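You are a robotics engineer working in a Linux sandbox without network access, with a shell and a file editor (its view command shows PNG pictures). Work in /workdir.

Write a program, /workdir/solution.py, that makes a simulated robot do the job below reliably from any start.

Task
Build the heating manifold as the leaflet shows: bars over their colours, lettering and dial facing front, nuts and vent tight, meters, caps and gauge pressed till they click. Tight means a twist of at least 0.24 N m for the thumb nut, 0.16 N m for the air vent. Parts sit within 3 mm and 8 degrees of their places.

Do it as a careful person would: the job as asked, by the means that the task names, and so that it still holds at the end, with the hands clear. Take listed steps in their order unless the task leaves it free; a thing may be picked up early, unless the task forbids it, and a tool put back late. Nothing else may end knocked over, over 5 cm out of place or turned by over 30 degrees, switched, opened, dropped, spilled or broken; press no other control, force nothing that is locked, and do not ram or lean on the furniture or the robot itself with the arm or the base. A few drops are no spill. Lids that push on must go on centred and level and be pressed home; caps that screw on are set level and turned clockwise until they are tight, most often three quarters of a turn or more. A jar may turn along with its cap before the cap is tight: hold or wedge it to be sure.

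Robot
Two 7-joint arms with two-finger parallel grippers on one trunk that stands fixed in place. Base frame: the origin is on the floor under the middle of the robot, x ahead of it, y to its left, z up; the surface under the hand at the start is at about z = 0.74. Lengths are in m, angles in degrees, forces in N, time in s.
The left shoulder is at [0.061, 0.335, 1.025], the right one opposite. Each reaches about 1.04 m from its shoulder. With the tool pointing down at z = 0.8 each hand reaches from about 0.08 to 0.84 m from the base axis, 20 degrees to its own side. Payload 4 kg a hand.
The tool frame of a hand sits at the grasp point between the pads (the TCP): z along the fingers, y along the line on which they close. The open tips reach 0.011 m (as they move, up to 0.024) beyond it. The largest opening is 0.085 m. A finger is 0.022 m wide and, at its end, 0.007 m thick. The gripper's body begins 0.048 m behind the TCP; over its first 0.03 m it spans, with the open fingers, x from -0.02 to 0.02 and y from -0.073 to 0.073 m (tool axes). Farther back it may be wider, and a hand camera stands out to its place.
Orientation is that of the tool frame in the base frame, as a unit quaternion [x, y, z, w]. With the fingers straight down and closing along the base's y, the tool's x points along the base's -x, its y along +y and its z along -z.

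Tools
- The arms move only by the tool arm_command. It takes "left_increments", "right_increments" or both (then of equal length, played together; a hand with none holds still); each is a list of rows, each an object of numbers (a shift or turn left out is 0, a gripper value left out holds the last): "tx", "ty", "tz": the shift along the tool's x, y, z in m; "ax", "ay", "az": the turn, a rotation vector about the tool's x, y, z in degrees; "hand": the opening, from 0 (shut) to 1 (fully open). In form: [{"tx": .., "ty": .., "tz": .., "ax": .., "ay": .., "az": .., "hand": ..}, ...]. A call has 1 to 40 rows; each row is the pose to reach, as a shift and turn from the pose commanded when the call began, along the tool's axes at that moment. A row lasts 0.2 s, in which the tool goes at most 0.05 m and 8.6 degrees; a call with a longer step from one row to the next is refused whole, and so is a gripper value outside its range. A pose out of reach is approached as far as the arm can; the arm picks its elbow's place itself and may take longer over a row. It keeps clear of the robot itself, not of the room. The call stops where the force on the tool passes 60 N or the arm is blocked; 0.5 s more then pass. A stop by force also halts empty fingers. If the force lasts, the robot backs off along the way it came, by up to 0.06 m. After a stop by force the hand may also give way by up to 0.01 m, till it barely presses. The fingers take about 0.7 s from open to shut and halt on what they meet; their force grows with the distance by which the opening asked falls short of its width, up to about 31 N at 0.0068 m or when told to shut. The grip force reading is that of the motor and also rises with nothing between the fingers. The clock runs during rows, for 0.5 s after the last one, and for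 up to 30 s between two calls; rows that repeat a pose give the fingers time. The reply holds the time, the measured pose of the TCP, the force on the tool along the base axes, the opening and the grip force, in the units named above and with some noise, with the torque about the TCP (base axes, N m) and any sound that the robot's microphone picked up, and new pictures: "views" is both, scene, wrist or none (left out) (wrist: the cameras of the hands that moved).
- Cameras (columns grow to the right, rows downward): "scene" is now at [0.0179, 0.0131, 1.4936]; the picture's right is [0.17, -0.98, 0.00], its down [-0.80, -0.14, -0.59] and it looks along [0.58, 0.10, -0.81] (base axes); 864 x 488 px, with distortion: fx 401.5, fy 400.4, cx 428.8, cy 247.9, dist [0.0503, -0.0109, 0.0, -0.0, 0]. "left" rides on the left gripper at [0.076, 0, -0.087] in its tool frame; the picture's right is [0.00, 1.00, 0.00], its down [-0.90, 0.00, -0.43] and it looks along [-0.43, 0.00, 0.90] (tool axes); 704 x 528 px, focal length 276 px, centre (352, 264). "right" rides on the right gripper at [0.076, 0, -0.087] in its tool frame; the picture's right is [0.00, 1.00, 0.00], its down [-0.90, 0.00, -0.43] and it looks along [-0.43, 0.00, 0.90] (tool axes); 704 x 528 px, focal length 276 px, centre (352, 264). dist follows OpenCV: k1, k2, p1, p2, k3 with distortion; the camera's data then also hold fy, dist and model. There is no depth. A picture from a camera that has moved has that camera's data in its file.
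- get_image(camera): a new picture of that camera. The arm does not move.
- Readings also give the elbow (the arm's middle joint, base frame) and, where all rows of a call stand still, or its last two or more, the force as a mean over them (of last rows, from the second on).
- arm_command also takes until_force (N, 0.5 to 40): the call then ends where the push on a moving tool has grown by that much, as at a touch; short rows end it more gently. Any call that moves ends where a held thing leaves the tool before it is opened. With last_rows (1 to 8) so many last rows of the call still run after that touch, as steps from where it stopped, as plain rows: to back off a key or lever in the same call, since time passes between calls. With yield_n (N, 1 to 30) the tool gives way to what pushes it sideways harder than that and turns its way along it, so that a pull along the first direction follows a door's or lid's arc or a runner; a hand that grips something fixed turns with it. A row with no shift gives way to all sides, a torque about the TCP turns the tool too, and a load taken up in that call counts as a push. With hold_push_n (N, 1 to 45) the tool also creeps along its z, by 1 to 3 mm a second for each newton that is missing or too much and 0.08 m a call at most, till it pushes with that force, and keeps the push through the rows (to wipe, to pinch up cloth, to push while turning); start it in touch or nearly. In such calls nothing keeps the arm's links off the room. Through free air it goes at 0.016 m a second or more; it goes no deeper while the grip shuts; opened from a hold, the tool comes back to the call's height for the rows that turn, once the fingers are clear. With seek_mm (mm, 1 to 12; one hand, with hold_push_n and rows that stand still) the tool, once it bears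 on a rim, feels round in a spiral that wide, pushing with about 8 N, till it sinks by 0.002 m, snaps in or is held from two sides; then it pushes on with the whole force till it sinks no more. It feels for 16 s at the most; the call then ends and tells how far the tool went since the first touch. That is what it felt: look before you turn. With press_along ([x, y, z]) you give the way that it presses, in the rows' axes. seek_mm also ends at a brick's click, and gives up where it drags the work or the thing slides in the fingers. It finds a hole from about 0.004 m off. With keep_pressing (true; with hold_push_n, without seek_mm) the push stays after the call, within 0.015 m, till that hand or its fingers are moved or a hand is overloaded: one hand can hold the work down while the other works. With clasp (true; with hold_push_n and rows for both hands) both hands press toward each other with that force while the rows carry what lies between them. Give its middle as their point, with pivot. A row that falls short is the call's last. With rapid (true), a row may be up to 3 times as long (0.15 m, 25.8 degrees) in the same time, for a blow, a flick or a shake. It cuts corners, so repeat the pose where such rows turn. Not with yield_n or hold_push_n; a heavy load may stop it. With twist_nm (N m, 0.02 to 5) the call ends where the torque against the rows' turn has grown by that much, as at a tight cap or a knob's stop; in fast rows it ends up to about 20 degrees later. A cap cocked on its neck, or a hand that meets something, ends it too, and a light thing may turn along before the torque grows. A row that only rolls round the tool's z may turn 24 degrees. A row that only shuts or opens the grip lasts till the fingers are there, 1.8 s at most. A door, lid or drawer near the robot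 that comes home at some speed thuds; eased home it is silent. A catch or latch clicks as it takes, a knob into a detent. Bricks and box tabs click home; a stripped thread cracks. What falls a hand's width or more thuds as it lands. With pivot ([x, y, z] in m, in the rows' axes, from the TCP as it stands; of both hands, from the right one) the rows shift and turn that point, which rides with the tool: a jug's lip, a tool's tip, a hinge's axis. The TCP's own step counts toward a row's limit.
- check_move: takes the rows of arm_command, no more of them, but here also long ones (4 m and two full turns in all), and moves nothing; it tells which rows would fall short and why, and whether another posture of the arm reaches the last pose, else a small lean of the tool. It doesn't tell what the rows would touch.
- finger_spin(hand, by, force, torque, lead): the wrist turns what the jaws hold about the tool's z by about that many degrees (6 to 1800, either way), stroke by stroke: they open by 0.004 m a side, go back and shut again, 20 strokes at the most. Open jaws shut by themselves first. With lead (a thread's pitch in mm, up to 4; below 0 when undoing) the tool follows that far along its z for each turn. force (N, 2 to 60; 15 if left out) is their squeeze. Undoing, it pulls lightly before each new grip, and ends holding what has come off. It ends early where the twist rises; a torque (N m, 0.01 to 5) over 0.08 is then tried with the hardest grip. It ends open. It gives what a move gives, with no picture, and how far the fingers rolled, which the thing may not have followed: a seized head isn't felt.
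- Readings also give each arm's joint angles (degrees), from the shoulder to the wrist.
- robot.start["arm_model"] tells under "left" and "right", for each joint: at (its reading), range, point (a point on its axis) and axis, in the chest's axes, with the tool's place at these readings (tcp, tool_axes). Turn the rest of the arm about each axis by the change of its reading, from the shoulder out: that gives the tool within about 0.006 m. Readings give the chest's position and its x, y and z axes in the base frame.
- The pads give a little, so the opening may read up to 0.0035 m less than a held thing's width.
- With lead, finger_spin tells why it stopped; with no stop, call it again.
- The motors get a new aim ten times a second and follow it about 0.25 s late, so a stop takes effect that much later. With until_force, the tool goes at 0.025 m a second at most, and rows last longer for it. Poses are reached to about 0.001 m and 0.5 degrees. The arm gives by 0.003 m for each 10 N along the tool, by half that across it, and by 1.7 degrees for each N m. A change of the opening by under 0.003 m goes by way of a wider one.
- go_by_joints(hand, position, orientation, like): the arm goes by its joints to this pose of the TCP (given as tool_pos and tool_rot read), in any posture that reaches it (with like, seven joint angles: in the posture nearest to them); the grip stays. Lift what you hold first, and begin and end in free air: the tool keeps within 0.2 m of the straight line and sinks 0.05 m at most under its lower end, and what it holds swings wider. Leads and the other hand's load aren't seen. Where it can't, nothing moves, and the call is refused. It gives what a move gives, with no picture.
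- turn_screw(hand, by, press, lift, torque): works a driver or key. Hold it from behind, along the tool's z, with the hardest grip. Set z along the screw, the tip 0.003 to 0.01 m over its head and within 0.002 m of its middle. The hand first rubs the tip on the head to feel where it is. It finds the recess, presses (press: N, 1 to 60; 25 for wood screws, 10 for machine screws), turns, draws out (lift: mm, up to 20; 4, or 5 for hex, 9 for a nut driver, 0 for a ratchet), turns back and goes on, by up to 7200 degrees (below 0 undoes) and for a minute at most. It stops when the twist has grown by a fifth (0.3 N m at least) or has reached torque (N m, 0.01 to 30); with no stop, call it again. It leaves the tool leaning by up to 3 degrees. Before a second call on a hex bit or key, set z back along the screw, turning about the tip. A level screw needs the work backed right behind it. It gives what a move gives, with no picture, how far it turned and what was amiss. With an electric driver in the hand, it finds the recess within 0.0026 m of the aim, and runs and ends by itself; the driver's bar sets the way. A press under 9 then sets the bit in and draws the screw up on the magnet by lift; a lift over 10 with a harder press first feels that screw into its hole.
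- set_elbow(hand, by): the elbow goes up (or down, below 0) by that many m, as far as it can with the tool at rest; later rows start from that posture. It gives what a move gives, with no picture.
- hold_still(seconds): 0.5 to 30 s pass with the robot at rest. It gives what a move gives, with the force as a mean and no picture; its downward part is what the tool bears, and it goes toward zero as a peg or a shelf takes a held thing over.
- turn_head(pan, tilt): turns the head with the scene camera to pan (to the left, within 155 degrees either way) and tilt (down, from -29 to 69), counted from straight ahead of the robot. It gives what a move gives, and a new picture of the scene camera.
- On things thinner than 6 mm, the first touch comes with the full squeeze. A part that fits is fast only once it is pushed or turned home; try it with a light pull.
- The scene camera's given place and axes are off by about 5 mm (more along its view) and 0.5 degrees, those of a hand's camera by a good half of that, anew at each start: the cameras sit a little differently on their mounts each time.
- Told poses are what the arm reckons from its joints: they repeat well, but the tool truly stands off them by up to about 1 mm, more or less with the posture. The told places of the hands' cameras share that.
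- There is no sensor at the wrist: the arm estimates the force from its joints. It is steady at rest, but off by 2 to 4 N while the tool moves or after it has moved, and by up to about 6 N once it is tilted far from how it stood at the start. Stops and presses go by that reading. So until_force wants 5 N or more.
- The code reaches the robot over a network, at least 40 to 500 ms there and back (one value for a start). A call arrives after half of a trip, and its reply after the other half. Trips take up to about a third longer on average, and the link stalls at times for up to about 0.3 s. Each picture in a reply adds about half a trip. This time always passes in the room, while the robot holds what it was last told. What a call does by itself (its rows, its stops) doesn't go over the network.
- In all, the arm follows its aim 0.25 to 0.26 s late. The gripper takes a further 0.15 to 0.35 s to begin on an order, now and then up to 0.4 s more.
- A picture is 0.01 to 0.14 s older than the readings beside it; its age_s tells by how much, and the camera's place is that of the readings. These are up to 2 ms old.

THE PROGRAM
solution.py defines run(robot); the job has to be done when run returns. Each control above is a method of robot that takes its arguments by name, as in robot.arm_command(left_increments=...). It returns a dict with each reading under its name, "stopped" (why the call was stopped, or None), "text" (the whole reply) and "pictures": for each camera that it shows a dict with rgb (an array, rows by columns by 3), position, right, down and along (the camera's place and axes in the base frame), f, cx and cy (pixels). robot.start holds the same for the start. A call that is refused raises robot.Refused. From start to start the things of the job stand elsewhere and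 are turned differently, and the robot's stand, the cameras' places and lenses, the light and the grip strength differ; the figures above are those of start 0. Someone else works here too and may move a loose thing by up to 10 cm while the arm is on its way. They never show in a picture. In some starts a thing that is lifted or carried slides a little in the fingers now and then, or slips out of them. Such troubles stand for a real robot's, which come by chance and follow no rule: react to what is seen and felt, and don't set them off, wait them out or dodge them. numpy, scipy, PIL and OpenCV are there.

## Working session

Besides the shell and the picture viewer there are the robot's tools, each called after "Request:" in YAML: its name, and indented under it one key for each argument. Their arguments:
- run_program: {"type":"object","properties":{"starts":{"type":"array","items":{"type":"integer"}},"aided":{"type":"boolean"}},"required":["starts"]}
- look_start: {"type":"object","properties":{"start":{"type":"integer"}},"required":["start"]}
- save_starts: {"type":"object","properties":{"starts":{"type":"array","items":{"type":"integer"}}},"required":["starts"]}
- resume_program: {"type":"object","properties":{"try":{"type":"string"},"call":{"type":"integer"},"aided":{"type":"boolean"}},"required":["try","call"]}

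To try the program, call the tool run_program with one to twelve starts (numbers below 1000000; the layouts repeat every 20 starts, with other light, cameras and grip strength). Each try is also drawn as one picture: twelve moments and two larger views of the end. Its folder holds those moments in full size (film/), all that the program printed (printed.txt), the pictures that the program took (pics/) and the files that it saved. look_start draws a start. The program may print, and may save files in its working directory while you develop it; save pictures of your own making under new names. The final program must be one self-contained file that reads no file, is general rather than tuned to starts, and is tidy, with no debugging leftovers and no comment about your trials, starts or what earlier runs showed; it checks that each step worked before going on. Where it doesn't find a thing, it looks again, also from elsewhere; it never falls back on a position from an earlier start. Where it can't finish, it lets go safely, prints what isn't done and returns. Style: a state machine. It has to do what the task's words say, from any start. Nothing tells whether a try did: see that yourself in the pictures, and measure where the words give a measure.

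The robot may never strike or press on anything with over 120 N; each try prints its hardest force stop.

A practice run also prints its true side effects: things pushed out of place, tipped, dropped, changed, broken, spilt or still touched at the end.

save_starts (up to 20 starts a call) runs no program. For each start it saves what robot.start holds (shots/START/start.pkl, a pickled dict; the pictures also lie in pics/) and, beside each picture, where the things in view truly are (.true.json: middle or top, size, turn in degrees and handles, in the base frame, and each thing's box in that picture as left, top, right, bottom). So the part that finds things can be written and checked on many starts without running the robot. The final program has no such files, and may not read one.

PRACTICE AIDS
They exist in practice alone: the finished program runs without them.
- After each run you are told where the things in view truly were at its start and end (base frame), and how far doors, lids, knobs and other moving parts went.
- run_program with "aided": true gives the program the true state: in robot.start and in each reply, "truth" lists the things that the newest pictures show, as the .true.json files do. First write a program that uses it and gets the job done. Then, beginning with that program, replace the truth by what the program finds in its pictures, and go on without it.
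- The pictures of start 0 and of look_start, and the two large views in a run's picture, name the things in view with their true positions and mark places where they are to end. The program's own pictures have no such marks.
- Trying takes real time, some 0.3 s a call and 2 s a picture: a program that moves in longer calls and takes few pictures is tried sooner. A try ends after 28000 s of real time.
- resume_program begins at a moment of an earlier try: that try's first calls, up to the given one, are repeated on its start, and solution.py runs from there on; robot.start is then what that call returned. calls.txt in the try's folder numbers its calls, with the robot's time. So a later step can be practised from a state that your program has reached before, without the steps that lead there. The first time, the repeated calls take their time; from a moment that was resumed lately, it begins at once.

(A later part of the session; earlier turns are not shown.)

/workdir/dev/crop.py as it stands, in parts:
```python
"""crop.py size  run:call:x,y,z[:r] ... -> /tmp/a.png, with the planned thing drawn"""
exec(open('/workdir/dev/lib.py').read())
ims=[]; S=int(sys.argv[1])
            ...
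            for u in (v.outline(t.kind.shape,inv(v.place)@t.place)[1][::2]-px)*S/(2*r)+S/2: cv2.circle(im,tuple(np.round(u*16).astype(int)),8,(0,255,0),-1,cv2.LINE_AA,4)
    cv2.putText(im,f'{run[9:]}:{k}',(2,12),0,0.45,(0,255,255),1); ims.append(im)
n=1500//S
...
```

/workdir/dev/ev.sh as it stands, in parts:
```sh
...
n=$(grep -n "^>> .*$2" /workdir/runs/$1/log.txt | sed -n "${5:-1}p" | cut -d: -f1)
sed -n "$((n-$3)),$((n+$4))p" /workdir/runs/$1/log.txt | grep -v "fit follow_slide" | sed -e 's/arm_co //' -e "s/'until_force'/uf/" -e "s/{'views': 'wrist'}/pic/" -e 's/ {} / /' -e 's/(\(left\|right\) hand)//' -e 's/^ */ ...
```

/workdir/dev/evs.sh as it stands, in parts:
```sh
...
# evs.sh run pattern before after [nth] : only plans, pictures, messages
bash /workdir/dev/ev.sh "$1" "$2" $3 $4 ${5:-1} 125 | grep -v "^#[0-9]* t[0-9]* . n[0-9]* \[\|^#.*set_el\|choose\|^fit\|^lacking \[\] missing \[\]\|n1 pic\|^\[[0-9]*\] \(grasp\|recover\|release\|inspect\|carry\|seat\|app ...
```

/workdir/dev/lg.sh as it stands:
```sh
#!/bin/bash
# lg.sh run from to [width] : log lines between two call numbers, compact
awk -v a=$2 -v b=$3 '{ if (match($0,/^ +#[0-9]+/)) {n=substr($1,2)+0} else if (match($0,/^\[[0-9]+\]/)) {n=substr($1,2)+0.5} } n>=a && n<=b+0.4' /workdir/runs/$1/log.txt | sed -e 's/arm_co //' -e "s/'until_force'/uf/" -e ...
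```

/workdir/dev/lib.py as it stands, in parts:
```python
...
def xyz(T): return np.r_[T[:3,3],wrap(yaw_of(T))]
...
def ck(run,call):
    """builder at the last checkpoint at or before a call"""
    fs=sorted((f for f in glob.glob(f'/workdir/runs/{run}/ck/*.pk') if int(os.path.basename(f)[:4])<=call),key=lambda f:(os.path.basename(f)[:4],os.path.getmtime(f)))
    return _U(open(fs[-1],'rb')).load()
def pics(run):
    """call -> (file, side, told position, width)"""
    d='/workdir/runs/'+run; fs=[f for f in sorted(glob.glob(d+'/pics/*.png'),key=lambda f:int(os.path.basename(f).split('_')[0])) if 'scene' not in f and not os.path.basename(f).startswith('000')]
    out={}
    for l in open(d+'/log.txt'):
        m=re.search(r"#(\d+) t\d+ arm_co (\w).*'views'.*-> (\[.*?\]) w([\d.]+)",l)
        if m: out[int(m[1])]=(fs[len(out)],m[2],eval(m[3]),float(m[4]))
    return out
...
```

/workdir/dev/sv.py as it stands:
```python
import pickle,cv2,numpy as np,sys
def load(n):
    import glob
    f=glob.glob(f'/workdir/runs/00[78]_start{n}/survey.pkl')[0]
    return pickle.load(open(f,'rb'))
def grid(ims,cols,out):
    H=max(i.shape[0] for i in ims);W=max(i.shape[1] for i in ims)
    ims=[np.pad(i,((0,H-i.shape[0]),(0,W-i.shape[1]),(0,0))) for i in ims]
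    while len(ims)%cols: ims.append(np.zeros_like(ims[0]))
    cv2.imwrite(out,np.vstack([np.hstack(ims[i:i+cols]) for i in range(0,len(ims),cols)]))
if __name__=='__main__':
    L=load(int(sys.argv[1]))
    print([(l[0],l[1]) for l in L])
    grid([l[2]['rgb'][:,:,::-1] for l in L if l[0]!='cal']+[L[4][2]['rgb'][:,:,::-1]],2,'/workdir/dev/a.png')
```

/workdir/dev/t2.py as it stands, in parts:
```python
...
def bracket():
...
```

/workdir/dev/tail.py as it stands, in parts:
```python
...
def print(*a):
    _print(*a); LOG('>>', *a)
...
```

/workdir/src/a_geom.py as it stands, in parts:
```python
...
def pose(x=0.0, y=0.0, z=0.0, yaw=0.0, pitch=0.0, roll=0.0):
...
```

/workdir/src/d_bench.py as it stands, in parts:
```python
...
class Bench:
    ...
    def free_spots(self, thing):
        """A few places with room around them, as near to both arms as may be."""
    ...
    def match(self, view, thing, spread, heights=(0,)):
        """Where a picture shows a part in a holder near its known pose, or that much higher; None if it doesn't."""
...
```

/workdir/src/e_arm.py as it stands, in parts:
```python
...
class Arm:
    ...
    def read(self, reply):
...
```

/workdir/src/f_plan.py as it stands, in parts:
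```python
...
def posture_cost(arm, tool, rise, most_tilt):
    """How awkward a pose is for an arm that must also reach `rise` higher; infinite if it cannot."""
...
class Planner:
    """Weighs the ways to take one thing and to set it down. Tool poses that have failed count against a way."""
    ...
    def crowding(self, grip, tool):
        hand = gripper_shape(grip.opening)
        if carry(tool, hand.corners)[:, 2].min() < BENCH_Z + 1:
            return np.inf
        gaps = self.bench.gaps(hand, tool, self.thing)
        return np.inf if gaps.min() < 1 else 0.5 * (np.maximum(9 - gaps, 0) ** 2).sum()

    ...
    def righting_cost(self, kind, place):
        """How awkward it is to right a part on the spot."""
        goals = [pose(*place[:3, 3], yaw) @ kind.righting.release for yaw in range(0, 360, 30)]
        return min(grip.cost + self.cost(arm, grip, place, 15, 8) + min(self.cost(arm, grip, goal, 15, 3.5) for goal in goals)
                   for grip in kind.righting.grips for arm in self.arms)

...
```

```bash
cd /workdir && python3 - <<'E'
import pickle,glob,numpy as np
for f in sorted(glob.glob('shots/*/start.pkl'),key=lambda f:int(f.split('/')[1])):
    s=pickle.load(open(f,'rb'))
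    r=lambda k,m=1:np.round(m*np.array(s[k])).astype(int).tolist()
    print(f.split('/')[1],r('left_joint angles'),r('left_tool_pos',1000),r('left_elbow',1000),'|',r('right_joint angles'),r('right_tool_pos',1000))
m=s['arm_model']['left']; print(m)
E
```

```text
0 [12, 19, -24, 76, 7, 86, 145] [444, 122, 1096] [191, 308, 1424] | [-40, 18, -76, 88, 18, 88, 144] [400, -227, 1107]
1 [-6, 27, -37, 78, 16, 80, 150] [508, 193, 1039] [244, 356, 1402] | [3, 17, -32, 78, 9, 88, 146] [435, -150, 1111]
2 [14, 20, -25, 70, 8, 91, 143] [447, 106, 1117] [200, 301, 1420] | [30, 37, 72, 82, -35, 86, -139] [530, -412, 1023]
3 [-7, 22, -29, 81, 10, 80, 158] [493, 229, 1055] [209, 354, 1417] | [-3, 16, -38, 78, 10, 89, 146] [431, -160, 1115]
4 [5, 12, -21, 80, 4, 88, 154] [422, 182, 1120] [144, 328, 1437] | [-39, 23, 15, 80, -6, 77, -126] [374, -683, 1032]
5 [6, 18, -29, 78, 9, 86, 145] [439, 137, 1100] [185, 322, 1427] | [-34, 35, -78, 81, 34, 90, 138] [480, -256, 1071]
6 [-39, 26, -87, 84, 26, 94, 134] [404, 221, 1122] [190, 450, 1407] | [-29, 22, -71, 87, 21, 86, 137] [416, -195, 1084]
7 [-5, 18, -22, 82, 7, 81, 163] [483, 249, 1067] [187, 348, 1425] | [4, 22, -36, 84, 13, 78, 139] [444, -119, 1044]
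8 [-10, 19, -29, 82, 9, 81, 161] [481, 254, 1069] [188, 360, 1425] | [-23, 32, -63, 82, 29, 83, 140] [497, -220, 1038]
9 [-32, 27, -81, 86, 26, 89, 132] [416, 197, 1092] [212, 436, 1403] | [-28, 31, -68, 79, 29, 88, 142] [488, -240, 1071]
10 [7, 20, -31, 78, 10, 85, 143] [443, 124, 1088] [197, 319, 1422] | [-48, 33, -86, 87, 33, 90, 143] [448, -308, 1078]
11 [3, 11, -23, 84, 4, 86, 154] [419, 190, 1107] [139, 332, 1438] | [-41, 6, 3, 97, 0, 77, -136] [314, -567, 1064]
12 [-3, 32, -41, 74, 20, 81, 143] [521, 156, 1031] [276, 348, 1385] | [118, -27, 74, 93, 26, 95, 136] [377, -264, 1123]
13 [-4, 24, -29, 79, 11, 80, 155] [502, 209, 1051] [224, 347, 1412] | [-35, 34, -79, 81, 34, 91, 139] [478, -260, 1076]
14 [-24, 39, -73, 81, 37, 86, 132] [502, 208, 1031] [294, 443, 1356] | [2, 17, -33, 77, 9, 89, 146] [434, -151, 1116]
15 [-16, 23, -44, 80, 16, 83, 153] [490, 235, 1068] [215, 382, 1413] | [-2, 32, -40, 75, 20, 80, 143] [522, -149, 1022]
16 [-1, 22, -41, 86, 15, 78, 139] [440, 132, 1041] [214, 340, 1416] | [-14, 18, -52, 83, 14, 86, 142] [427, -172, 1094]
17 [-8, 22, -29, 88, 11, 73, 158] [488, 238, 1018] [211, 358, 1416] | [-33, 21, -73, 86, 20, 87, 140] [410, -207, 1100]
18 [-23, 22, -47, 84, 16, 81, 155] [476, 261, 1060] [197, 397, 1417] | [-11, 31, -47, 81, 23, 78, 143] [510, -187, 1017]
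19 [15, 36, -27, 61, 15, 86, 142] [539, 72, 1038] [297, 273, 1368] | [-44, 23, 19, 78, -7, 80, -117] [324, -721, 1044]
303 [131, -34, 74, 93, 33, 96, 125] [393, 239, 1104] [219, 499, 1376] | [6, 19, -33, 76, 10, 88, 143] [442, -127, 1103]
306 [135, -40, 88, 90, 40, 91, 133] [468, 276, 1053] [257, 509, 1351] | [-15, 16, -49, 89, 12, 80, 146] [420, -187, 1070]
320 [-11, 31, -48, 80, 23, 79, 143] [511, 186, 1022] [269, 379, 1387] | [-16, 16, -49, 89, 12, 80, 146] [419, -190, 1069]
321 [-1, 15, -34, 79, 8, 88, 148] [429, 164, 1113] [167, 338, 1432] | [-9, 30, -45, 79, 21, 79, 144] [512, -183, 1025]
322 [8, 34, -32, 69, 18, 82, 142] [533, 108, 1021] [292, 305, 1375] | [46, 28, 71, 93, -27, 79, -151] [478, -335, 1020]
323 [-24, 20, -64, 83, 18, 89, 140] [420, 187, 1107] [182, 393, 1423] | [-8, 18, -44, 84, 13, 83, 143] [430, -161, 1080]
324 [-6, 31, -44, 75, 21, 82, 143] [517, 167, 1037] [271, 359, 1388] | [-45, 32, -83, 86, 32, 90, 143] [454, -298, 1080]
325 [-9, 30, -44, 79, 20, 79, 145] [511, 187, 1026] [260, 368, 1393] | [-40, 5, 4, 97, 0, 78, -136] [313, -570, 1069]
326 [-5, 11, -31, 88, 6, 82, 154] [414, 200, 1088] [137, 343, 1438] | [-16, 15, -48, 87, 11, 83, 148] [417, -192, 1086]
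327 [-30, 31, -53, 82, 24, 79, 157] [519, 313, 1023] [238, 442, 1390] | [-3, 32, -41, 75, 20, 80, 143] [520, -155, 1026]
328 [-14, 25, -40, 86, 16, 75, 152] [491, 232, 1020] [224, 378, 1409] | [-2, 20, -41, 83, 13, 82, 140] [438, -138, 1069]
329 [2, 13, -26, 86, 6, 83, 152] [423, 181, 1086] [150, 333, 1436] | [-12, 30, -47, 82, 22, 78, 145] [506, -198, 1017]
330 [17, 21, -22, 70, 8, 90, 142] [450, 95, 1111] [205, 292, 1418] | [-42, 30, -78, 84, 29, 89, 145] [461, -289, 1083]
331 [-3, 23, -27, 78, 10, 81, 156] [501, 212, 1058] [219, 343, 1414] | [-22, 32, -53, 80, 26, 80, 149] [522, -257, 1022]
332 [0, 20, -40, 80, 13, 84, 141] [440, 134, 1080] [201, 337, 1421] | [-34, 20, -74, 88, 20, 86, 140] [408, -213, 1091]
333 [6, 17, -28, 76, 8, 89, 146] [437, 144, 1115] [178, 323, 1429] | [-25, 28, -58, 84, 24, 82, 146] [487, -242, 1046]
334 [-8, 19, -25, 88, 8, 75, 163] [478, 258, 1033] [190, 355, 1424] | [-21, 19, -60, 82, 16, 88, 142] [421, -184, 1108]
335 [-24, 38, -73, 78, 36, 89, 134] [501, 210, 1053] [287, 440, 1362] | [5, 17, -30, 80, 9, 85, 146] [436, -144, 1090]
336 [-11, 21, -32, 87, 12, 75, 158] [485, 245, 1027] [206, 365, 1418] | [-28, 30, -63, 84, 26, 82, 144] [485, -246, 1044]
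337 [-14, 24, -60, 80, 20, 88, 135] [434, 151, 1091] [216, 377, 1413] | [-23, 33, -62, 83, 29, 82, 140] [496, -220, 1031]
{'at': [-13.75, 23.54, -59.92, 80.44, 20.2, 87.55, 135.13], 'range': [[-175.0, 175.0], [-126.0, 126.0], [-175.0, 175.0], [2.0, 145.0], [-175.0, 175.0], [-117.0, 117.0], [-175.0, 175.0]], 'point': [[0.06, 0.33, -0.1284], [0.0587, 0.3352, 0.0], [0.1388, 0.3614, 0.1929], [0.2163, 0.3771, 0.388], [0.3596, 0.2257, 0.3808], [0.4344, 0.1509, 0.376], [0.4339, 0.151, 0.2085]], 'axis': [[0.0, 0.0, -1.0], [-0.2378, 0.9713, 0.0], [0.3879, 0.0949, 0.9168], [0.6514, 0.6755, -0.3456], [0.7075, -0.7053, -0.0451], [0.706, 0.7082, -0.0007], [-0.0021, 0.0012, -1.0]], 'slides': [False, False, False, False, False, False, False], 'tcp': [0.4336, 0.1512, 0.0665], 'tool_axes': [[-1.0, 0.0006, 0.0021], [0.0006, 1.0, 0.0012], [-0.0021, 0.0012, -1.0]]}
```

```bash
cd /workdir && cat > dev/tab.py <<'E'
import re,glob,sys
tot=ok=0
for f in sorted(glob.glob(f'/workdir/runs/{sys.argv[1]}_*/log.txt')):
    out=[];n=0;cur=None
    for l in open(f):
        m=re.match(r'\[(\d+)\]',l)
        if m: n=int(m[1])
        m=re.match(r'>> HOOK drop (.*) \[',l) or re.match(r'>> (.*?): .*held thing left',l)
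        if m: out.append([m[1]+('' if 'HOOK' in l else '(real)'),n,'',0]); continue
        m=re.match(r'>> HOOK skip (.*) (tries|not found)',l)
        if m:
            e=[o for o in out if o[0].startswith(m[1])]
            if e: e[-1][2]='**'+m[2]
            else: out.append([m[1]+'(nodrop)',n,'**'+m[2],0])
        elif l.startswith('>> ') and 'HOOK' not in l and 'slip' not in l and out and l.startswith('>> '+out[-1][0].split('(')[0]): out[-1][3]+=1
    tot+=len(out); ok+=sum(not o[2] for o in out)
    print(f.split('/')[-2][9:],'; '.join(f"{a}@{n}{' s%d'%k if k else ''} {r}".strip() for a,n,r,k in out))
print(ok,tot)
E
python3 dev/tab.py 024; grep -h "HOOK drag" runs/024_*/log.txt | wc -l
```

```text
300 strap 1@55; strap 2@82; thumb nut 1@110; cap 3@294; collar 3@440; gauge@465 **not found
301 blue bar(real)@43; strap 1@66; thumb nut 2@128 s2; cap 2@249; cap 2(real)@312; cap 3@344; meter 2@411; meter 3@493; collar 2(real)@588; collar 3@612; gauge@654
302 strap 1@67; insert 1@150 s5 **not found; insert 3@213 s1; air vent@331 **not found; meter 2@379; collar 2@468; gauge(nodrop)@784 **tries
303 strap 1@87; strap 2@112; insert 1@205 s1; insert 3@302; meter 1@383; collar 3@508; gauge@533 s2
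304 thumb nut 1@102 s1; thumb nut 2(nodrop)@176 **tries; insert 1@187; insert 2@214; insert 3(nodrop)@253 **tries; cap 2@275 s2 **tries; cap 3(nodrop)@521 **tries; air vent@534; meter 3@615; collar 2@718 **not found; gauge@765 s2 **not found
305 strap 2@70 s4 **not found; thumb nut 1@186; insert 3@312; insert 3(real)@355; meter 2@510; meter 3@606 s3 **tries; collar 2@654; gauge@712 **not found
306 red bar(nodrop)@203 **tries; blue bar(nodrop)@413 **tries; strap 2@619; thumb nut 2@667 s3 **not found
307 strap 1@66; insert 1@131 s1; insert 2@161 **tries; insert 3(nodrop)@423 **tries; meter 1@505 **not found; meter 2@541 **not found; meter 3@578; collar 1(nodrop)@940 **tries; gauge@989 **not found
308 insert 1@126; insert 2@186; insert 3@212; cap 1@278; air vent@332; meter 3@478; gauge@572 **tries
309 blue bar(real)@46 s1 **not found; strap 2@142; thumb nut 2@191
310 insert 1@113; cap 3@266; meter 1@310; gauge@427 s3
313 strap 1@56; thumb nut 1@107 s8 **not found; thumb nut 2@146; insert 1(real)@197; insert 1@242; insert 2@307; air vent@413 **not found; meter 2@461; meter 3@502; collar 3@571; gauge@596 s2 **not found
61 88
45
```

```bash
cd /workdir && cat > dev/fl.sh <<'E'
#!/bin/bash
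# fl.sh run from to : truth, plans and messages between two calls
bash /workdir/dev/lg.sh $1 $2 $3 170 | awk '/^\[[0-9]+\]/{n=$1; st=$2} /^#/{n=$1} /^T |^>>|^plan/{ if ($0!=last) print n, $0; last=$0 } /^\[[0-9]+\] (search|drag|set_down|regrip)/{printf "%s%s ", $2, $1}' | sed -e 's/cpu.*//' -e 's/hand yaw //' -e 's/; the commanded.*//' -e 's/\.[0-9]\([],]\)/\1/g' -e 's/manifold //' -e 's/plan [a-z ]*[0-9]* \(left\|right\)/plan \1/' | awk '{k=$0; sub(/^[^ ]* /,"",k); if (k!=last) print; last=k}' | cut -c1-${4:-150}
E
for a in "300 465 494" "304 765 824" "305 712 740" "307 989 1024" "313 596 625" "308 572 640"; do set -- $a; echo "== $1"; bash dev/fl.sh 024_start$1 $2 $3 | head -${N:-16}; done
```

```text
== 300
#467 >> HOOK drop gauge [597,-73,920]
#467 >> gauge: slip
search[470] search[472] search[475] search[477] search[479] search[482] search[485] search[487] search[489] [492] >> HOOK skip gauge not found
#494 >> The is built.
== 304
#767 >> HOOK drop gauge [687,-359,831]
#767 >> gauge: slip
search[770] [772] plan right gauge [704,-405,756,-68,1] 112 lean -1 RELAY gauge[350,-80,740,30,0] 
#773 plan right gauge [704,-406,756,-68,1] 112 lean -1 RELAY gauge[350,-80,740,30,0] 
set_down[778] [785] plan right gauge [350,-80,740,30,0] 225 lean -0 RELAY gauge[350,-80,740,30,0] 
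#786 >> HOOK drag gauge [349,-79,740,30,0] to [339,-69,740,30,0]
#786 plan right gauge [349,-79,740,30,0] 225 lean 0 RELAY gauge[349,-79,740,30,0] 
drag[786] [796] plan right gauge [339,-69,740,30,0] 210 lean 0  
#797 >> gauge: the gauge is not where it was
#797 plan right gauge [339,-69,740,30,0] 210 lean 0  
search[797] search[799] search[801] search[803] search[807] search[812] [814] plan left gauge [339,-52,740,124,0] 124 lean 0  
#817 >> gauge: the gauge is not where it was
#817 plan left gauge [339,-52,740,124,0] 124 lean 0  
search[817] search[820] [822] >> HOOK skip gauge not found
#824 >> The is built.
== 305
#714 >> HOOK drop gauge [675,-273,831]
#714 >> gauge: slip
search[717] search[719] search[722] search[724] search[726] search[728] search[730] search[732] search[736] [738] >> HOOK skip gauge not found
#740 >> The is built.
== 307
#991 >> HOOK drop gauge [576,-152,831]
#991 >> gauge: slip
search[994] search[996] search[999] search[1002] search[1005] search[1009] search[1012] search[1016] search[1019] [1022] >> HOOK skip gauge not found
#1024 >> The is built.
== 313
#598 >> HOOK drop gauge [667,-236,859]
#598 >> gauge: slip
search[601] search[603] search[606] search[608] [610] plan right gauge on its face [677,-318,740,-84,0] 186 lean 0 RELAY gauge on its face[677,-318,74
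#612 >> gauge: the gauge on its face is not where it was
#612 plan right gauge on its face [677,-318,740,-84,0] 186 lean 0 RELAY gauge on its face[677,-318,740,-84,0] 
search[612] search[614] search[616] [618] plan right gauge on its face [677,-318,740,-85,0] 185 lean 0 RELAY gauge on its face[677,-318,740,-85,0] 
#620 >> gauge: the gauge on its face is not where it was
#620 plan right gauge on its face [677,-318,740,-85,0] 185 lean 0 RELAY gauge on its face[677,-318,740,-85,0] 
search[620] search[622] [624] >> HOOK skip gauge not found
#625 >> The is built.
== 308
#574 >> HOOK drop gauge [593,-27,875]
#574 >> gauge: slip
search[577] [580] plan right gauge on its back [597,-13,740,-27,0] 152 lean 10 RELAY gauge on its back[350,-230,740,0,0] 
#583 plan right gauge on its back [597,-14,740,-26,0] 154 lean 10 RELAY gauge on its back[350,-230,740,30,0] 
set_down[588] [595] plan right gauge on its back [350,-230,740,30,0] 210 lean 10 RELAY gauge on its back[350,-230,740,0,0] 
#596 plan right gauge on its back [350,-227,740,25,0] 205 lean 10 RELAY gauge on its back[350,-230,740,30,0] 
set_down[601] [608] plan right gauge on its back [350,-230,740,30,0] 210 lean 10 RELAY gauge on its back[350,-230,740,0,0] 
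#609 plan right gauge on its back [351,-230,740,34,0] 215 lean 10 RELAY gauge on its back[350,-230,740,30,0] 
set_down[614] [621] plan right gauge on its back [350,-230,740,30,0] 210 lean 10 RELAY gauge on its back[350,-230,740,0,0] 
#622 plan right gauge on its back [350,-231,740,29,0] 210 lean 10 RELAY gauge on its back[350,-230,740,30,0] 
set_down[627] [634] plan right gauge on its back [350,-230,740,30,0] 210 lean 10 RELAY gauge on its back[350,-230,740,0,0] 
#635 plan right gauge on its back [350,-231,740,30,0] 210 lean 10 RELAY gauge on its back[350,-230,740,30,0] 
```

```bash
cd /workdir && cat > dev/pv.py <<'E'
"""pv.py width run:call ... -> /tmp/a.png ; first picture at or after each call"""
exec(open('/workdir/dev/lib.py').read())
W=int(sys.argv[1]); ims=[]
for a in sys.argv[2:]:
    run,k=a.split(':'); run=glob.glob('/workdir/runs/'+run.replace('_','_start'))[0].split('/')[-1]; P=pics(run); k=min(c for c in P if c>=int(k))
    im=cv2.imread(P[k][0])[:440]; im=cv2.resize(im,(W,W*440//704),interpolation=cv2.INTER_AREA); cv2.putText(im,f'{run[9:]}:{k}',(2,12),0,0.45,(0,255,255),1); ims.append(im)
n=1500//W
while len(ims)>n and len(ims)%n: ims.append(ims[0]*0)
cv2.imwrite('/tmp/a.png',np.vstack([np.hstack(ims[i:i+n]) for i in range(0,len(ims),n)]))
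E
python3 dev/pv.py 500 024_300:471 024_300:472 024_305:718 024_305:719 024_307:995 024_307:996 024_313:611 024_304:797 024_304:815
```

```text
(no output)
```

View /tmp/a.png

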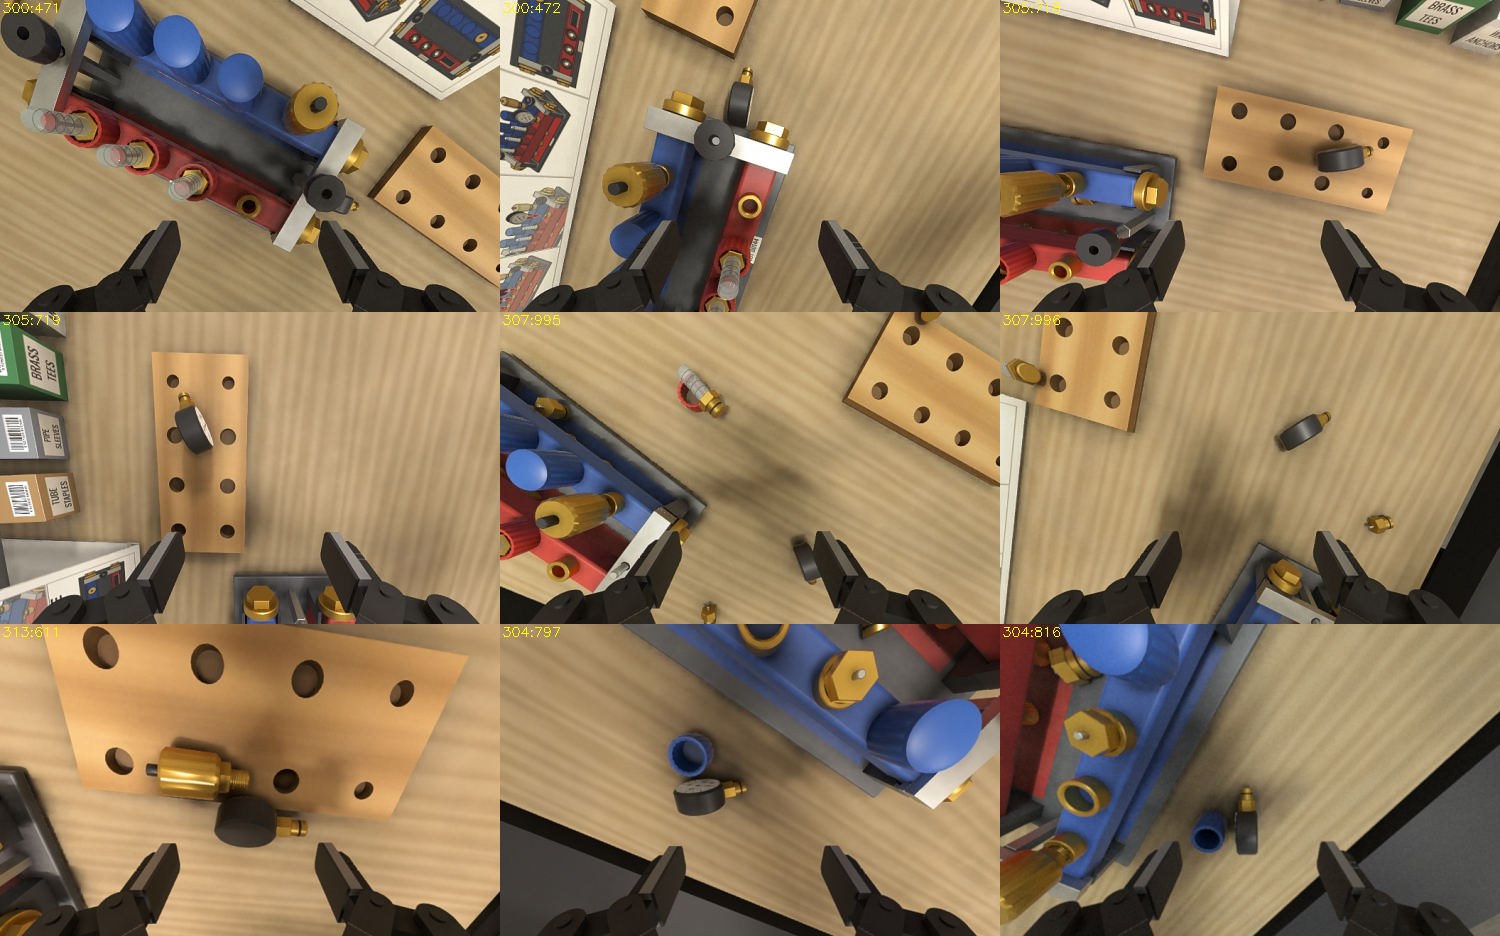

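```bash
cd /workdir && for a in "302 150 212 22" "302 331 378 8" "302 640 787 14" "304 140 186 12" "304 240 274 10" "304 275 330 16" "304 718 764 8"; do set -- $a; echo "== $1"; bash dev/fl.sh 024_start$1 $2 $3 135 | head -$4; done
```

```text
== 302
[150] T valve insert [323,-279,753,-26,144]
#152 >> HOOK drop insert 1 [443,-186,886]
#152 >> insert 1: slip
search[155] search[157] search[159] [161] plan right insert on its side [322,-282,740,69,0] 250 lean 10 RELAY insert on its side[460,70
#165 >> insert 1: the insert on its side is not where it was
#165 plan right insert on its side [322,-282,740,69,0] 250 lean 10 RELAY insert on its side[460,70,740,0,0] 
search[165] [167] plan left insert on its side [329,-274,740,-145,0] 35 lean -45 RELAY insert[360,130,740,-30,0] 
#171 >> insert 1: the insert on its side is out of this hand's reach
[173] plan right insert on its side [326,-278,740,-175,0] 185 lean 45 RELAY insert[460,70,740,-30,0] 
#177 >> insert 1: the insert on its side is not where it was
#177 plan right insert on its side [326,-278,740,-175,0] 185 lean 45 RELAY insert[460,70,740,-30,0] 
search[177] search[179] [182] plan right insert on its side [321,-280,740,76,0] 77 lean 45 RELAY insert[460,70,740,-30,0] 
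#185 >> insert 1: the insert on its side is not where it was
#185 plan right insert on its side [321,-280,740,76,0] 77 lean 45 RELAY insert[460,70,740,-30,0] 
search[185] search[187] [189] plan right insert on its side [321,-280,740,77,0] 77 lean 45 RELAY insert[460,70,740,-30,0] 
#192 >> insert 1: the insert on its side is not where it was
#192 plan right insert on its side [321,-280,740,77,0] 77 lean 45 RELAY insert[460,70,740,-30,0] 
search[192] [194] >> HOOK skip insert 1 not found
[194] plan right insert [603,-341,740,46,0] 196 lean -0  
#195 plan right insert [604,-341,740,47,0] 197 lean 0  
#199 T valve insert [604,-342,776,17,1]
[200] T valve insert [526,-47,864,25,0]
== 302
[331] T flow meter [812,-144,776,-115,3]
[331] T flow meter [784,-198,776,-115,3]
#332 T flow meter [813,-138,775,-117,0]
#332 T flow meter [783,-191,775,-117,0]
#333 >> HOOK drop air vent [687,-312,825]
#333 >> air vent: slip
search[336] search[338] search[341] search[343] search[345] search[347] search[349] search[351] search[353] [356] >> HOOK skip air vent
[356] plan right meter [786,-330,745,-58,0] 167 lean -10  
== 302
search[643] search[646] search[649] search[651] search[653] search[655] search[659] search[661] search[663] search[666] search[668] sea
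search[699] search[702] search[705] search[707] search[709] search[712] search[714] search[716] search[718] search[720] search[722] sea
#787 >> The is built.
== 304
[141] plan right thumb nut on its side [350,-250,740,-150,0] 210 lean 10 RELAY thumb nut on its side[350,-250,740,-150,0] 
#143 plan right thumb nut on its side [348,-248,740,32,0] 213 lean 10 RELAY thumb nut on its side[350,-250,740,30,0] 
#147 T thumb nut [351,-247,778,-56,90]
set_down[148] [148] T thumb nut [353,-248,781,-60,90]
#149 T thumb nut [353,-249,763,-59,89]
#150 T thumb nut [352,-249,756,-59,90]
#151 T thumb nut [356,-254,756,-60,90]
[155] plan right thumb nut on its side [350,-250,740,30,0] 210 lean 10 RELAY thumb nut on its side[350,-250,740,30,0] 
#157 >> thumb nut 1: the thumb nut on its side is not where it was
#157 plan right thumb nut on its side [350,-250,740,30,0] 210 lean 10 RELAY thumb nut on its side[350,-250,740,30,0] 
[157] plan left thumb nut [590,317,740,0,0] 180 lean 0  
#160 plan left thumb nut [589,316,740,-0,0] 180 lean 0  
== 304
#240 T valve insert [352,1,777,62,1]
[241] T valve insert [445,-62,863,88,1]
[242] T valve insert [446,-61,843,88,1]
#243 T valve insert [446,-61,828,88,1]
[248] >> insert 3: no insert can be taken hold of
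#255 >> HOOK skip insert 3 tries
[255] plan right cap [502,-287,740,0,0] 180 lean 0  
#256 plan right cap [502,-287,740,-0,0] 180 lean 0  
#260 T blue valve cap [502,-288,781,-100,0]
[261] T blue valve cap [445,-110,884,-41,0]
== 304
[275] T valve insert [512,-69,762,-41,86]
#277 >> HOOK drop cap 2 [446,-61,905]
#277 >> cap 2: slip
search[280] [282] plan right cap upside down [482,-63,753,0,0] 180 lean 9 RELAY cap upside down[350,-250,740,90,0] 
#284 plan right cap upside down [482,-62,753,0,0] 180 lean 9 RELAY cap upside down[350,-250,740,90,0] 
set_down[289] [289] T thumb nut [350,-266,755,-60,90]
#290 T thumb nut [376,-320,756,122,90]
#291 T thumb nut [439,-423,756,122,90]
#292 T thumb nut [441,-427,756,122,90]
[296] plan left cap upside down [350,-250,740,-165,0] 15 lean -45 RELAY cap on its side[350,180,740,30,0] 
#300 plan left cap upside down [347,-262,740,-0,0] 105 lean 0 RELAY cap upside down[350,0,740,30,0] 
set_down[306] [313] plan right cap upside down [350,0,740,30,0] 255 lean 10 RELAY cap upside down[350,-250,740,-60,0] 
#316 plan right cap upside down [350,-1,740,-0,0] 360 lean 20 RELAY cap on its side[350,-250,740,-120,0] 
set_down[323] #324 >> cap 2: the right arm fell short of its goal
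set_down[325] 
== 304
[718] T red lock collar [526,-145,841,-149,28]
#720 >> HOOK drop collar 2 [534,-82,916]
#720 >> collar 2: slip
search[723] search[725] search[728] search[730] search[732] search[734] search[737] search[741] search[744] [746] >> HOOK skip collar 2
[746] plan right collar [374,-372,740,0,0] 180 lean 10  
#751 T red lock collar [374,-373,774,-91,0]
[752] T red lock collar [536,-14,905,-47,0]
[753] T red lock collar [538,-15,889,-47,0]
```

```bash
cd /workdir && for a in "306 667 741 14" "313 107 146 22" "305 70 160 22" "307 161 330 24"; do set -- $a; echo "== $1"; bash dev/fl.sh 024_start$1 $2 $3 135 | head -$4; done
```

```text
== 306
[667] T red lock collar [429,100,752,101,0]
[667] T thumb nut [463,101,749,-50,180]
#669 >> HOOK drop thumb nut 2 [526,54,839]
#669 >> thumb nut 2: slip
search[672] [674] plan left thumb nut [465,100,740,-0,0] 165 lean 0  
#677 >> thumb nut 2: the thumb nut is not where it was
#677 plan left thumb nut [465,100,740,-0,0] 165 lean 0  
[677] plan left thumb nut upside down [462,101,740,-0,0] 180 lean 0 RELAY thumb nut upside down[360,60,740,-60,0] 
#679 plan left thumb nut upside down [462,101,740,-0,0] 180 lean 0 RELAY thumb nut upside down[420,-150,740,0,0] 
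#683 T thumb nut [464,102,771,-50,180]
set_down[684] [684] T thumb nut [420,-151,774,-50,180]
#685 T thumb nut [421,-149,758,-50,180]
#686 T thumb nut [419,-150,749,-50,180]
[691] plan left thumb nut upside down [420,-150,740,-165,0] 15 lean -45 RELAY thumb nut on its side[350,170,740,-150,0] 
== 313
[107] T thumb nut [624,257,756,-168,90]
#109 >> HOOK drop thumb nut 1 [621,240,837]
#109 >> thumb nut 1: slip
search[112] search[114] [116] plan left thumb nut on its side [624,253,740,102,0] 102 lean 0 RELAY thumb nut on its side[360,110,740,15
#119 >> thumb nut 1: the thumb nut on its side is not where it was
#119 plan left thumb nut on its side [624,253,740,102,0] 102 lean 0 RELAY thumb nut on its side[360,110,740,150,0] 
search[119] [120] plan left thumb nut on its side [624,253,740,102,0] 102 lean 0 RELAY thumb nut on its side[360,110,740,150,0] 
#122 >> thumb nut 1: the thumb nut on its side is not where it was
#122 plan left thumb nut on its side [624,253,740,102,0] 102 lean 0 RELAY thumb nut on its side[360,110,740,150,0] 
search[122] [123] plan left thumb nut on its side [624,253,740,102,0] 102 lean 0 RELAY thumb nut on its side[360,110,740,150,0] 
#125 >> thumb nut 1: the thumb nut on its side is not where it was
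#125 plan left thumb nut on its side [624,253,740,102,0] 102 lean 0 RELAY thumb nut on its side[360,110,740,150,0] 
search[125] [126] plan left thumb nut on its side [624,254,740,102,0] 102 lean 0 RELAY thumb nut on its side[360,110,740,150,0] 
#128 >> thumb nut 1: the thumb nut on its side is not where it was
#128 plan left thumb nut on its side [624,254,740,102,0] 102 lean 0 RELAY thumb nut on its side[360,110,740,150,0] 
search[128] [129] plan left thumb nut on its side [624,254,740,102,0] 103 lean 0 RELAY thumb nut on its side[360,110,740,150,0] 
#131 >> thumb nut 1: the thumb nut on its side is not where it was
#131 plan left thumb nut on its side [624,254,740,102,0] 103 lean 0 RELAY thumb nut on its side[360,110,740,150,0] 
search[131] [132] plan left thumb nut on its side [624,254,740,102,0] 102 lean 0 RELAY thumb nut on its side[360,110,740,150,0] 
#134 >> thumb nut 1: the thumb nut on its side is not where it was
#134 plan left thumb nut on its side [624,254,740,102,0] 102 lean 0 RELAY thumb nut on its side[360,110,740,150,0] 
search[134] [135] plan left thumb nut on its side [624,254,740,102,0] 102 lean 0 RELAY thumb nut on its side[360,110,740,150,0] 
== 305
[70] T clamp strap [448,52,748,-8,180]
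#72 >> HOOK drop strap 2 [466,21,864]
#72 >> strap 2: slip
search[75] [78] plan left strap upside down [447,51,740,81,0] 142 lean 0 RELAY strap upside down[447,51,740,81,0] 
#81 >> HOOK drag strap upside down [448,51,740,81,0] to [430,69,740,81,0]
#81 plan left strap upside down [448,51,740,81,0] 142 lean 0 RELAY strap upside down[448,51,740,81,0] 
drag[81] #85 T clamp strap [433,68,748,-8,180]
[90] plan left strap upside down [430,69,740,81,0] 82 lean 45 RELAY strap[350,-120,740,30,0] 
#91 plan left strap upside down [432,68,740,82,0] 82 lean 45 RELAY strap[350,-120,740,30,0] 
#95 T clamp strap [433,68,770,-8,180]
set_down[96] [96] T clamp strap [315,-141,830,-60,70]
#97 T clamp strap [314,-141,812,-60,70]
#98 T clamp strap [314,-141,806,-61,70]
#99 T clamp strap [331,-132,799,-61,53]
#100 T clamp strap [357,-117,803,-60,60]
#101 T clamp strap [360,-116,803,-60,61]
#102 T clamp strap [378,-105,808,-60,82]
#103 T clamp strap [299,-152,749,-60,179]
[104] plan right strap [350,-120,740,30,0] 210 lean 0  
#108 >> strap 2: the strap is not where it was
#108 plan right strap [350,-120,740,30,0] 210 lean 0  
[108] plan left strap [301,-150,740,29,0] 30 lean 0  
== 307
[161] T valve insert [858,-373,750,131,86]
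#163 >> HOOK drop insert 2 [813,-342,870]
#163 >> insert 2: slip
search[166] [167] plan right insert on its side [855,-374,740,48,0] 184 lean -15 RELAY insert on its side[855,-374,740,48,0] 
#168 >> HOOK drag insert on its side [856,-373,740,49,0] to [856,-358,740,49,0]
#168 plan right insert on its side [856,-373,740,49,0] 185 lean -15 RELAY insert on its side[856,-373,740,49,0] 
drag[168] #171 T valve insert [859,-372,750,139,90]
#172 T valve insert [864,-362,751,134,84]
#175 T valve insert [869,-366,750,134,86]
[177] plan right insert on its side [856,-358,740,49,0] 205 lean -10 RELAY insert on its side[470,-220,740,-90,0] 
#178 plan right insert on its side [867,-367,740,50,0] 205 lean -20 RELAY insert on its side[470,-220,740,120,0] 
#182 T valve insert [870,-365,772,122,85]
set_down[183] [183] T valve insert [468,-219,776,-168,85]
#184 T valve insert [469,-217,758,-168,85]
#185 T valve insert [470,-217,750,-168,85]
[191] plan right insert on its side [470,-220,740,120,0] 120 lean 0 RELAY insert on its side[470,-220,740,-150,0] 
#192 plan right insert on its side [470,-218,740,110,0] 110 lean 0 RELAY insert on its side[350,-120,740,-150,0] 
#196 T valve insert [470,-216,772,-168,85]
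set_down[197] #198 T valve insert [348,-121,776,-69,85]
#199 T valve insert [347,-121,757,-69,85]
#200 T valve insert [348,-121,750,-68,85]
[205] plan right insert on its side [350,-120,740,-150,0] 210 lean 0 RELAY insert on its side[470,-220,740,-150,0] 
#206 plan right insert on its side [350,-119,740,-150,0] 210 lean -0 RELAY insert on its side[350,-120,740,-150,0] 
#210 T valve insert [348,-122,772,-67,86]
```

```bash
cd /workdir && bash dev/fl.sh 024_start306 691 741 135 | head -20; cat > /tmp/t.py <<'E'
exec(open('/workdir/dev/lib.py').read())
for run,call,name in (('024_start307',205,'insert on'),('024_start308',608,'gauge on'),('024_start304',141,'thumb nut on')):
    B=ck(run,call); b=B.bench; t=[t for t in b.things if t.kind.name.startswith(name)][0]
    P=Planner(b,B.arms,t,B.failed); k=t.kind
    print(run,t.kind.name,xyz(t.place),'failed',len(B.failed),'spots',[s[:2] for s in b.free_spots(t)],'bracket',xyz(b.bracket.place))
    for yaw in range(0,360,30):
        pl=pose(*t.place[:3,3],yaw); row=[]
        for g in k.righting.grips:
            for a in B.arms:
                pc=posture_cost(a,pl@g.place,15,8)
                row.append('%4.0f/%-4.0f'%(pc,P.crowding(g,pl@g.place)) if pc<np.inf else '    -    ')
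        print(yaw,*row,'%.0f'%P.righting_cost(k,pl))
E
python3 /tmp/t.py
```

```text
[691] plan left thumb nut upside down [420,-150,740,-165,0] 15 lean -45 RELAY thumb nut on its side[350,170,740,-150,0] 
#693 plan left thumb nut upside down [419,-150,740,-165,0] 15 lean -45 RELAY thumb nut on its side[350,170,740,-60,0] 
#697 T thumb nut [420,-150,772,-50,180]
set_down[698] #699 T thumb nut [352,166,781,30,90]
#700 T thumb nut [351,168,763,30,90]
#701 T thumb nut [352,167,756,30,90]
#702 T thumb nut [347,164,755,30,90]
[706] plan left thumb nut on its side [350,170,740,-60,0] 150 lean -0 RELAY thumb nut on its side[350,170,740,-60,0] 
#708 >> thumb nut 2: the thumb nut on its side is not where it was
#708 plan left thumb nut on its side [350,170,740,-60,0] 150 lean -0 RELAY thumb nut on its side[350,170,740,-60,0] 
search[708] search[710] search[712] search[714] search[716] [718] plan left thumb nut on its side [505,57,754,-179,7] 150 lean 6 RELAY 
#720 >> HOOK drag thumb nut on its side [505,58,754,179,7] to [520,58,754,179,7]
#720 plan left thumb nut on its side [505,58,754,179,7] 150 lean 6 RELAY thumb nut on its side[505,58,754,179,7] 
drag[720] [729] plan right thumb nut on its side [520,58,754,179,7] 180 lean 7 RELAY thumb nut on its side[420,-150,740,-120,0] 
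#733 >> thumb nut 2: the thumb nut on its side is not where it was
#733 plan right thumb nut on its side [520,58,754,179,7] 180 lean 7 RELAY thumb nut on its side[420,-150,740,-120,0] 
search[733] search[737] search[739] 
024_start307 insert on its side [ 350. -120.  740. -150.] failed 0 spots [array([ 350., -120.]), array([ 360., -230.]), array([ 470., -220.])] bracket [ 449.43  115.25  740.32 -102.04]
0     -         -        4/0        -        4/0        -         -         -         -         -     inf
30     -         -        6/0        -        5/0        -         -         -         -         -     inf
60     -         -        8/0        -        5/0        -         -         -         -         -     inf
90     -        5/0        -        5/0       6/0        -         -         -         -         -     inf
120     -        2/0       7/0       2/0       5/0       2/0        -         -         -         -     inf
150     -        1/0       4/0       1/0       3/0       1/0        -         -         -         -     inf
180    2/inf     0/inf     2/0       0/0       2/0       0/0       8/0        -         -         -     inf
210    3/inf     0/inf     3/inf     0/inf     3/inf     0/inf     8/inf      -        8/inf      -     inf
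240    4/inf     1/inf     4/inf     0/inf     4/inf     0/inf      -         -         -         -     inf
270     -        2/inf     7/inf     1/inf      -        0/inf      -         -         -         -     inf
300     -        2/inf      -        1/0        -        1/0        -         -         -         -     inf
330     -        3/0        -        3/0        -        3/0        -         -         -         -     inf
024_start308 gauge on its back [ 350. -230.  740.   30.] failed 0 spots [array([350., 180.]), array([ 350., -230.]), array([360., 290.])] bracket [478.99  27.89 739.21  39.18]
0     -         -         -         -        8/0        -         -         -         -         -     58
30     -         -         -         -         -         -         -         -         -         -     inf
60     -         -         -         -         -         -         -         -         -         -     inf
90     -        3/0        -        3/0        -        3/0        -         -         -         -     inf
120     -        1/0        -        1/0        -        1/0        -         -         -         -     inf
150     -        0/0        -        0/0        -        0/0        -         -         -         -     inf
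180     -        0/0      10/0       0/0       6/0       0/0        -         -         -         -     35
210    7/0       0/0       7/0       0/0       7/0       0/0      11/0        -       11/3        -     17
240    8/inf     0/inf     8/inf     0/inf     8/inf     0/inf    12/2        -         -         -     22
270     -        1/inf      -        1/0        -        1/0        -         -         -         -     inf
300     -        2/0        -        2/0        -        2/0        -         -         -         -     inf
330     -         -         -         -       10/0        -         -         -         -         -     60
024_start304 thumb nut on its side [ 350. -250.  740. -150.] failed 0 spots [array([350.,   0.]), array([350., 170.]), array([ 350., -250.])] bracket [491.07 -34.42 740.34  88.27]
0     -         -         -         -        9/0        -         -         -         -         -     inf
30     -         -         -         -         -         -         -         -         -         -     inf
60     -         -         -         -         -         -         -         -         -         -     inf
90     -        2/inf      -        3/0        -        2/0        -         -         -         -     inf
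120     -        1/1        -        1/0        -        1/0        -         -         -         -     inf
150     -        0/0        -        0/0        -        0/0        -         -         -         -     inf
180     -        0/51     41/0       0/0       7/0       0/0        -         -         -         -     inf
210    8/inf     0/inf     8/inf     0/inf     8/inf     0/inf    11/inf      -       12/inf      -     inf
240    9/inf     0/inf     9/inf     0/inf     9/inf     0/inf    13/inf      -       15/inf      -     inf
270     -        1/21       -        1/0        -        1/0        -         -         -         -     inf
300     -        2/0        -        2/0        -        2/0        -         -         -         -     inf
330     -         -         -         -       11/0        -         -         -         -         -     inf
```

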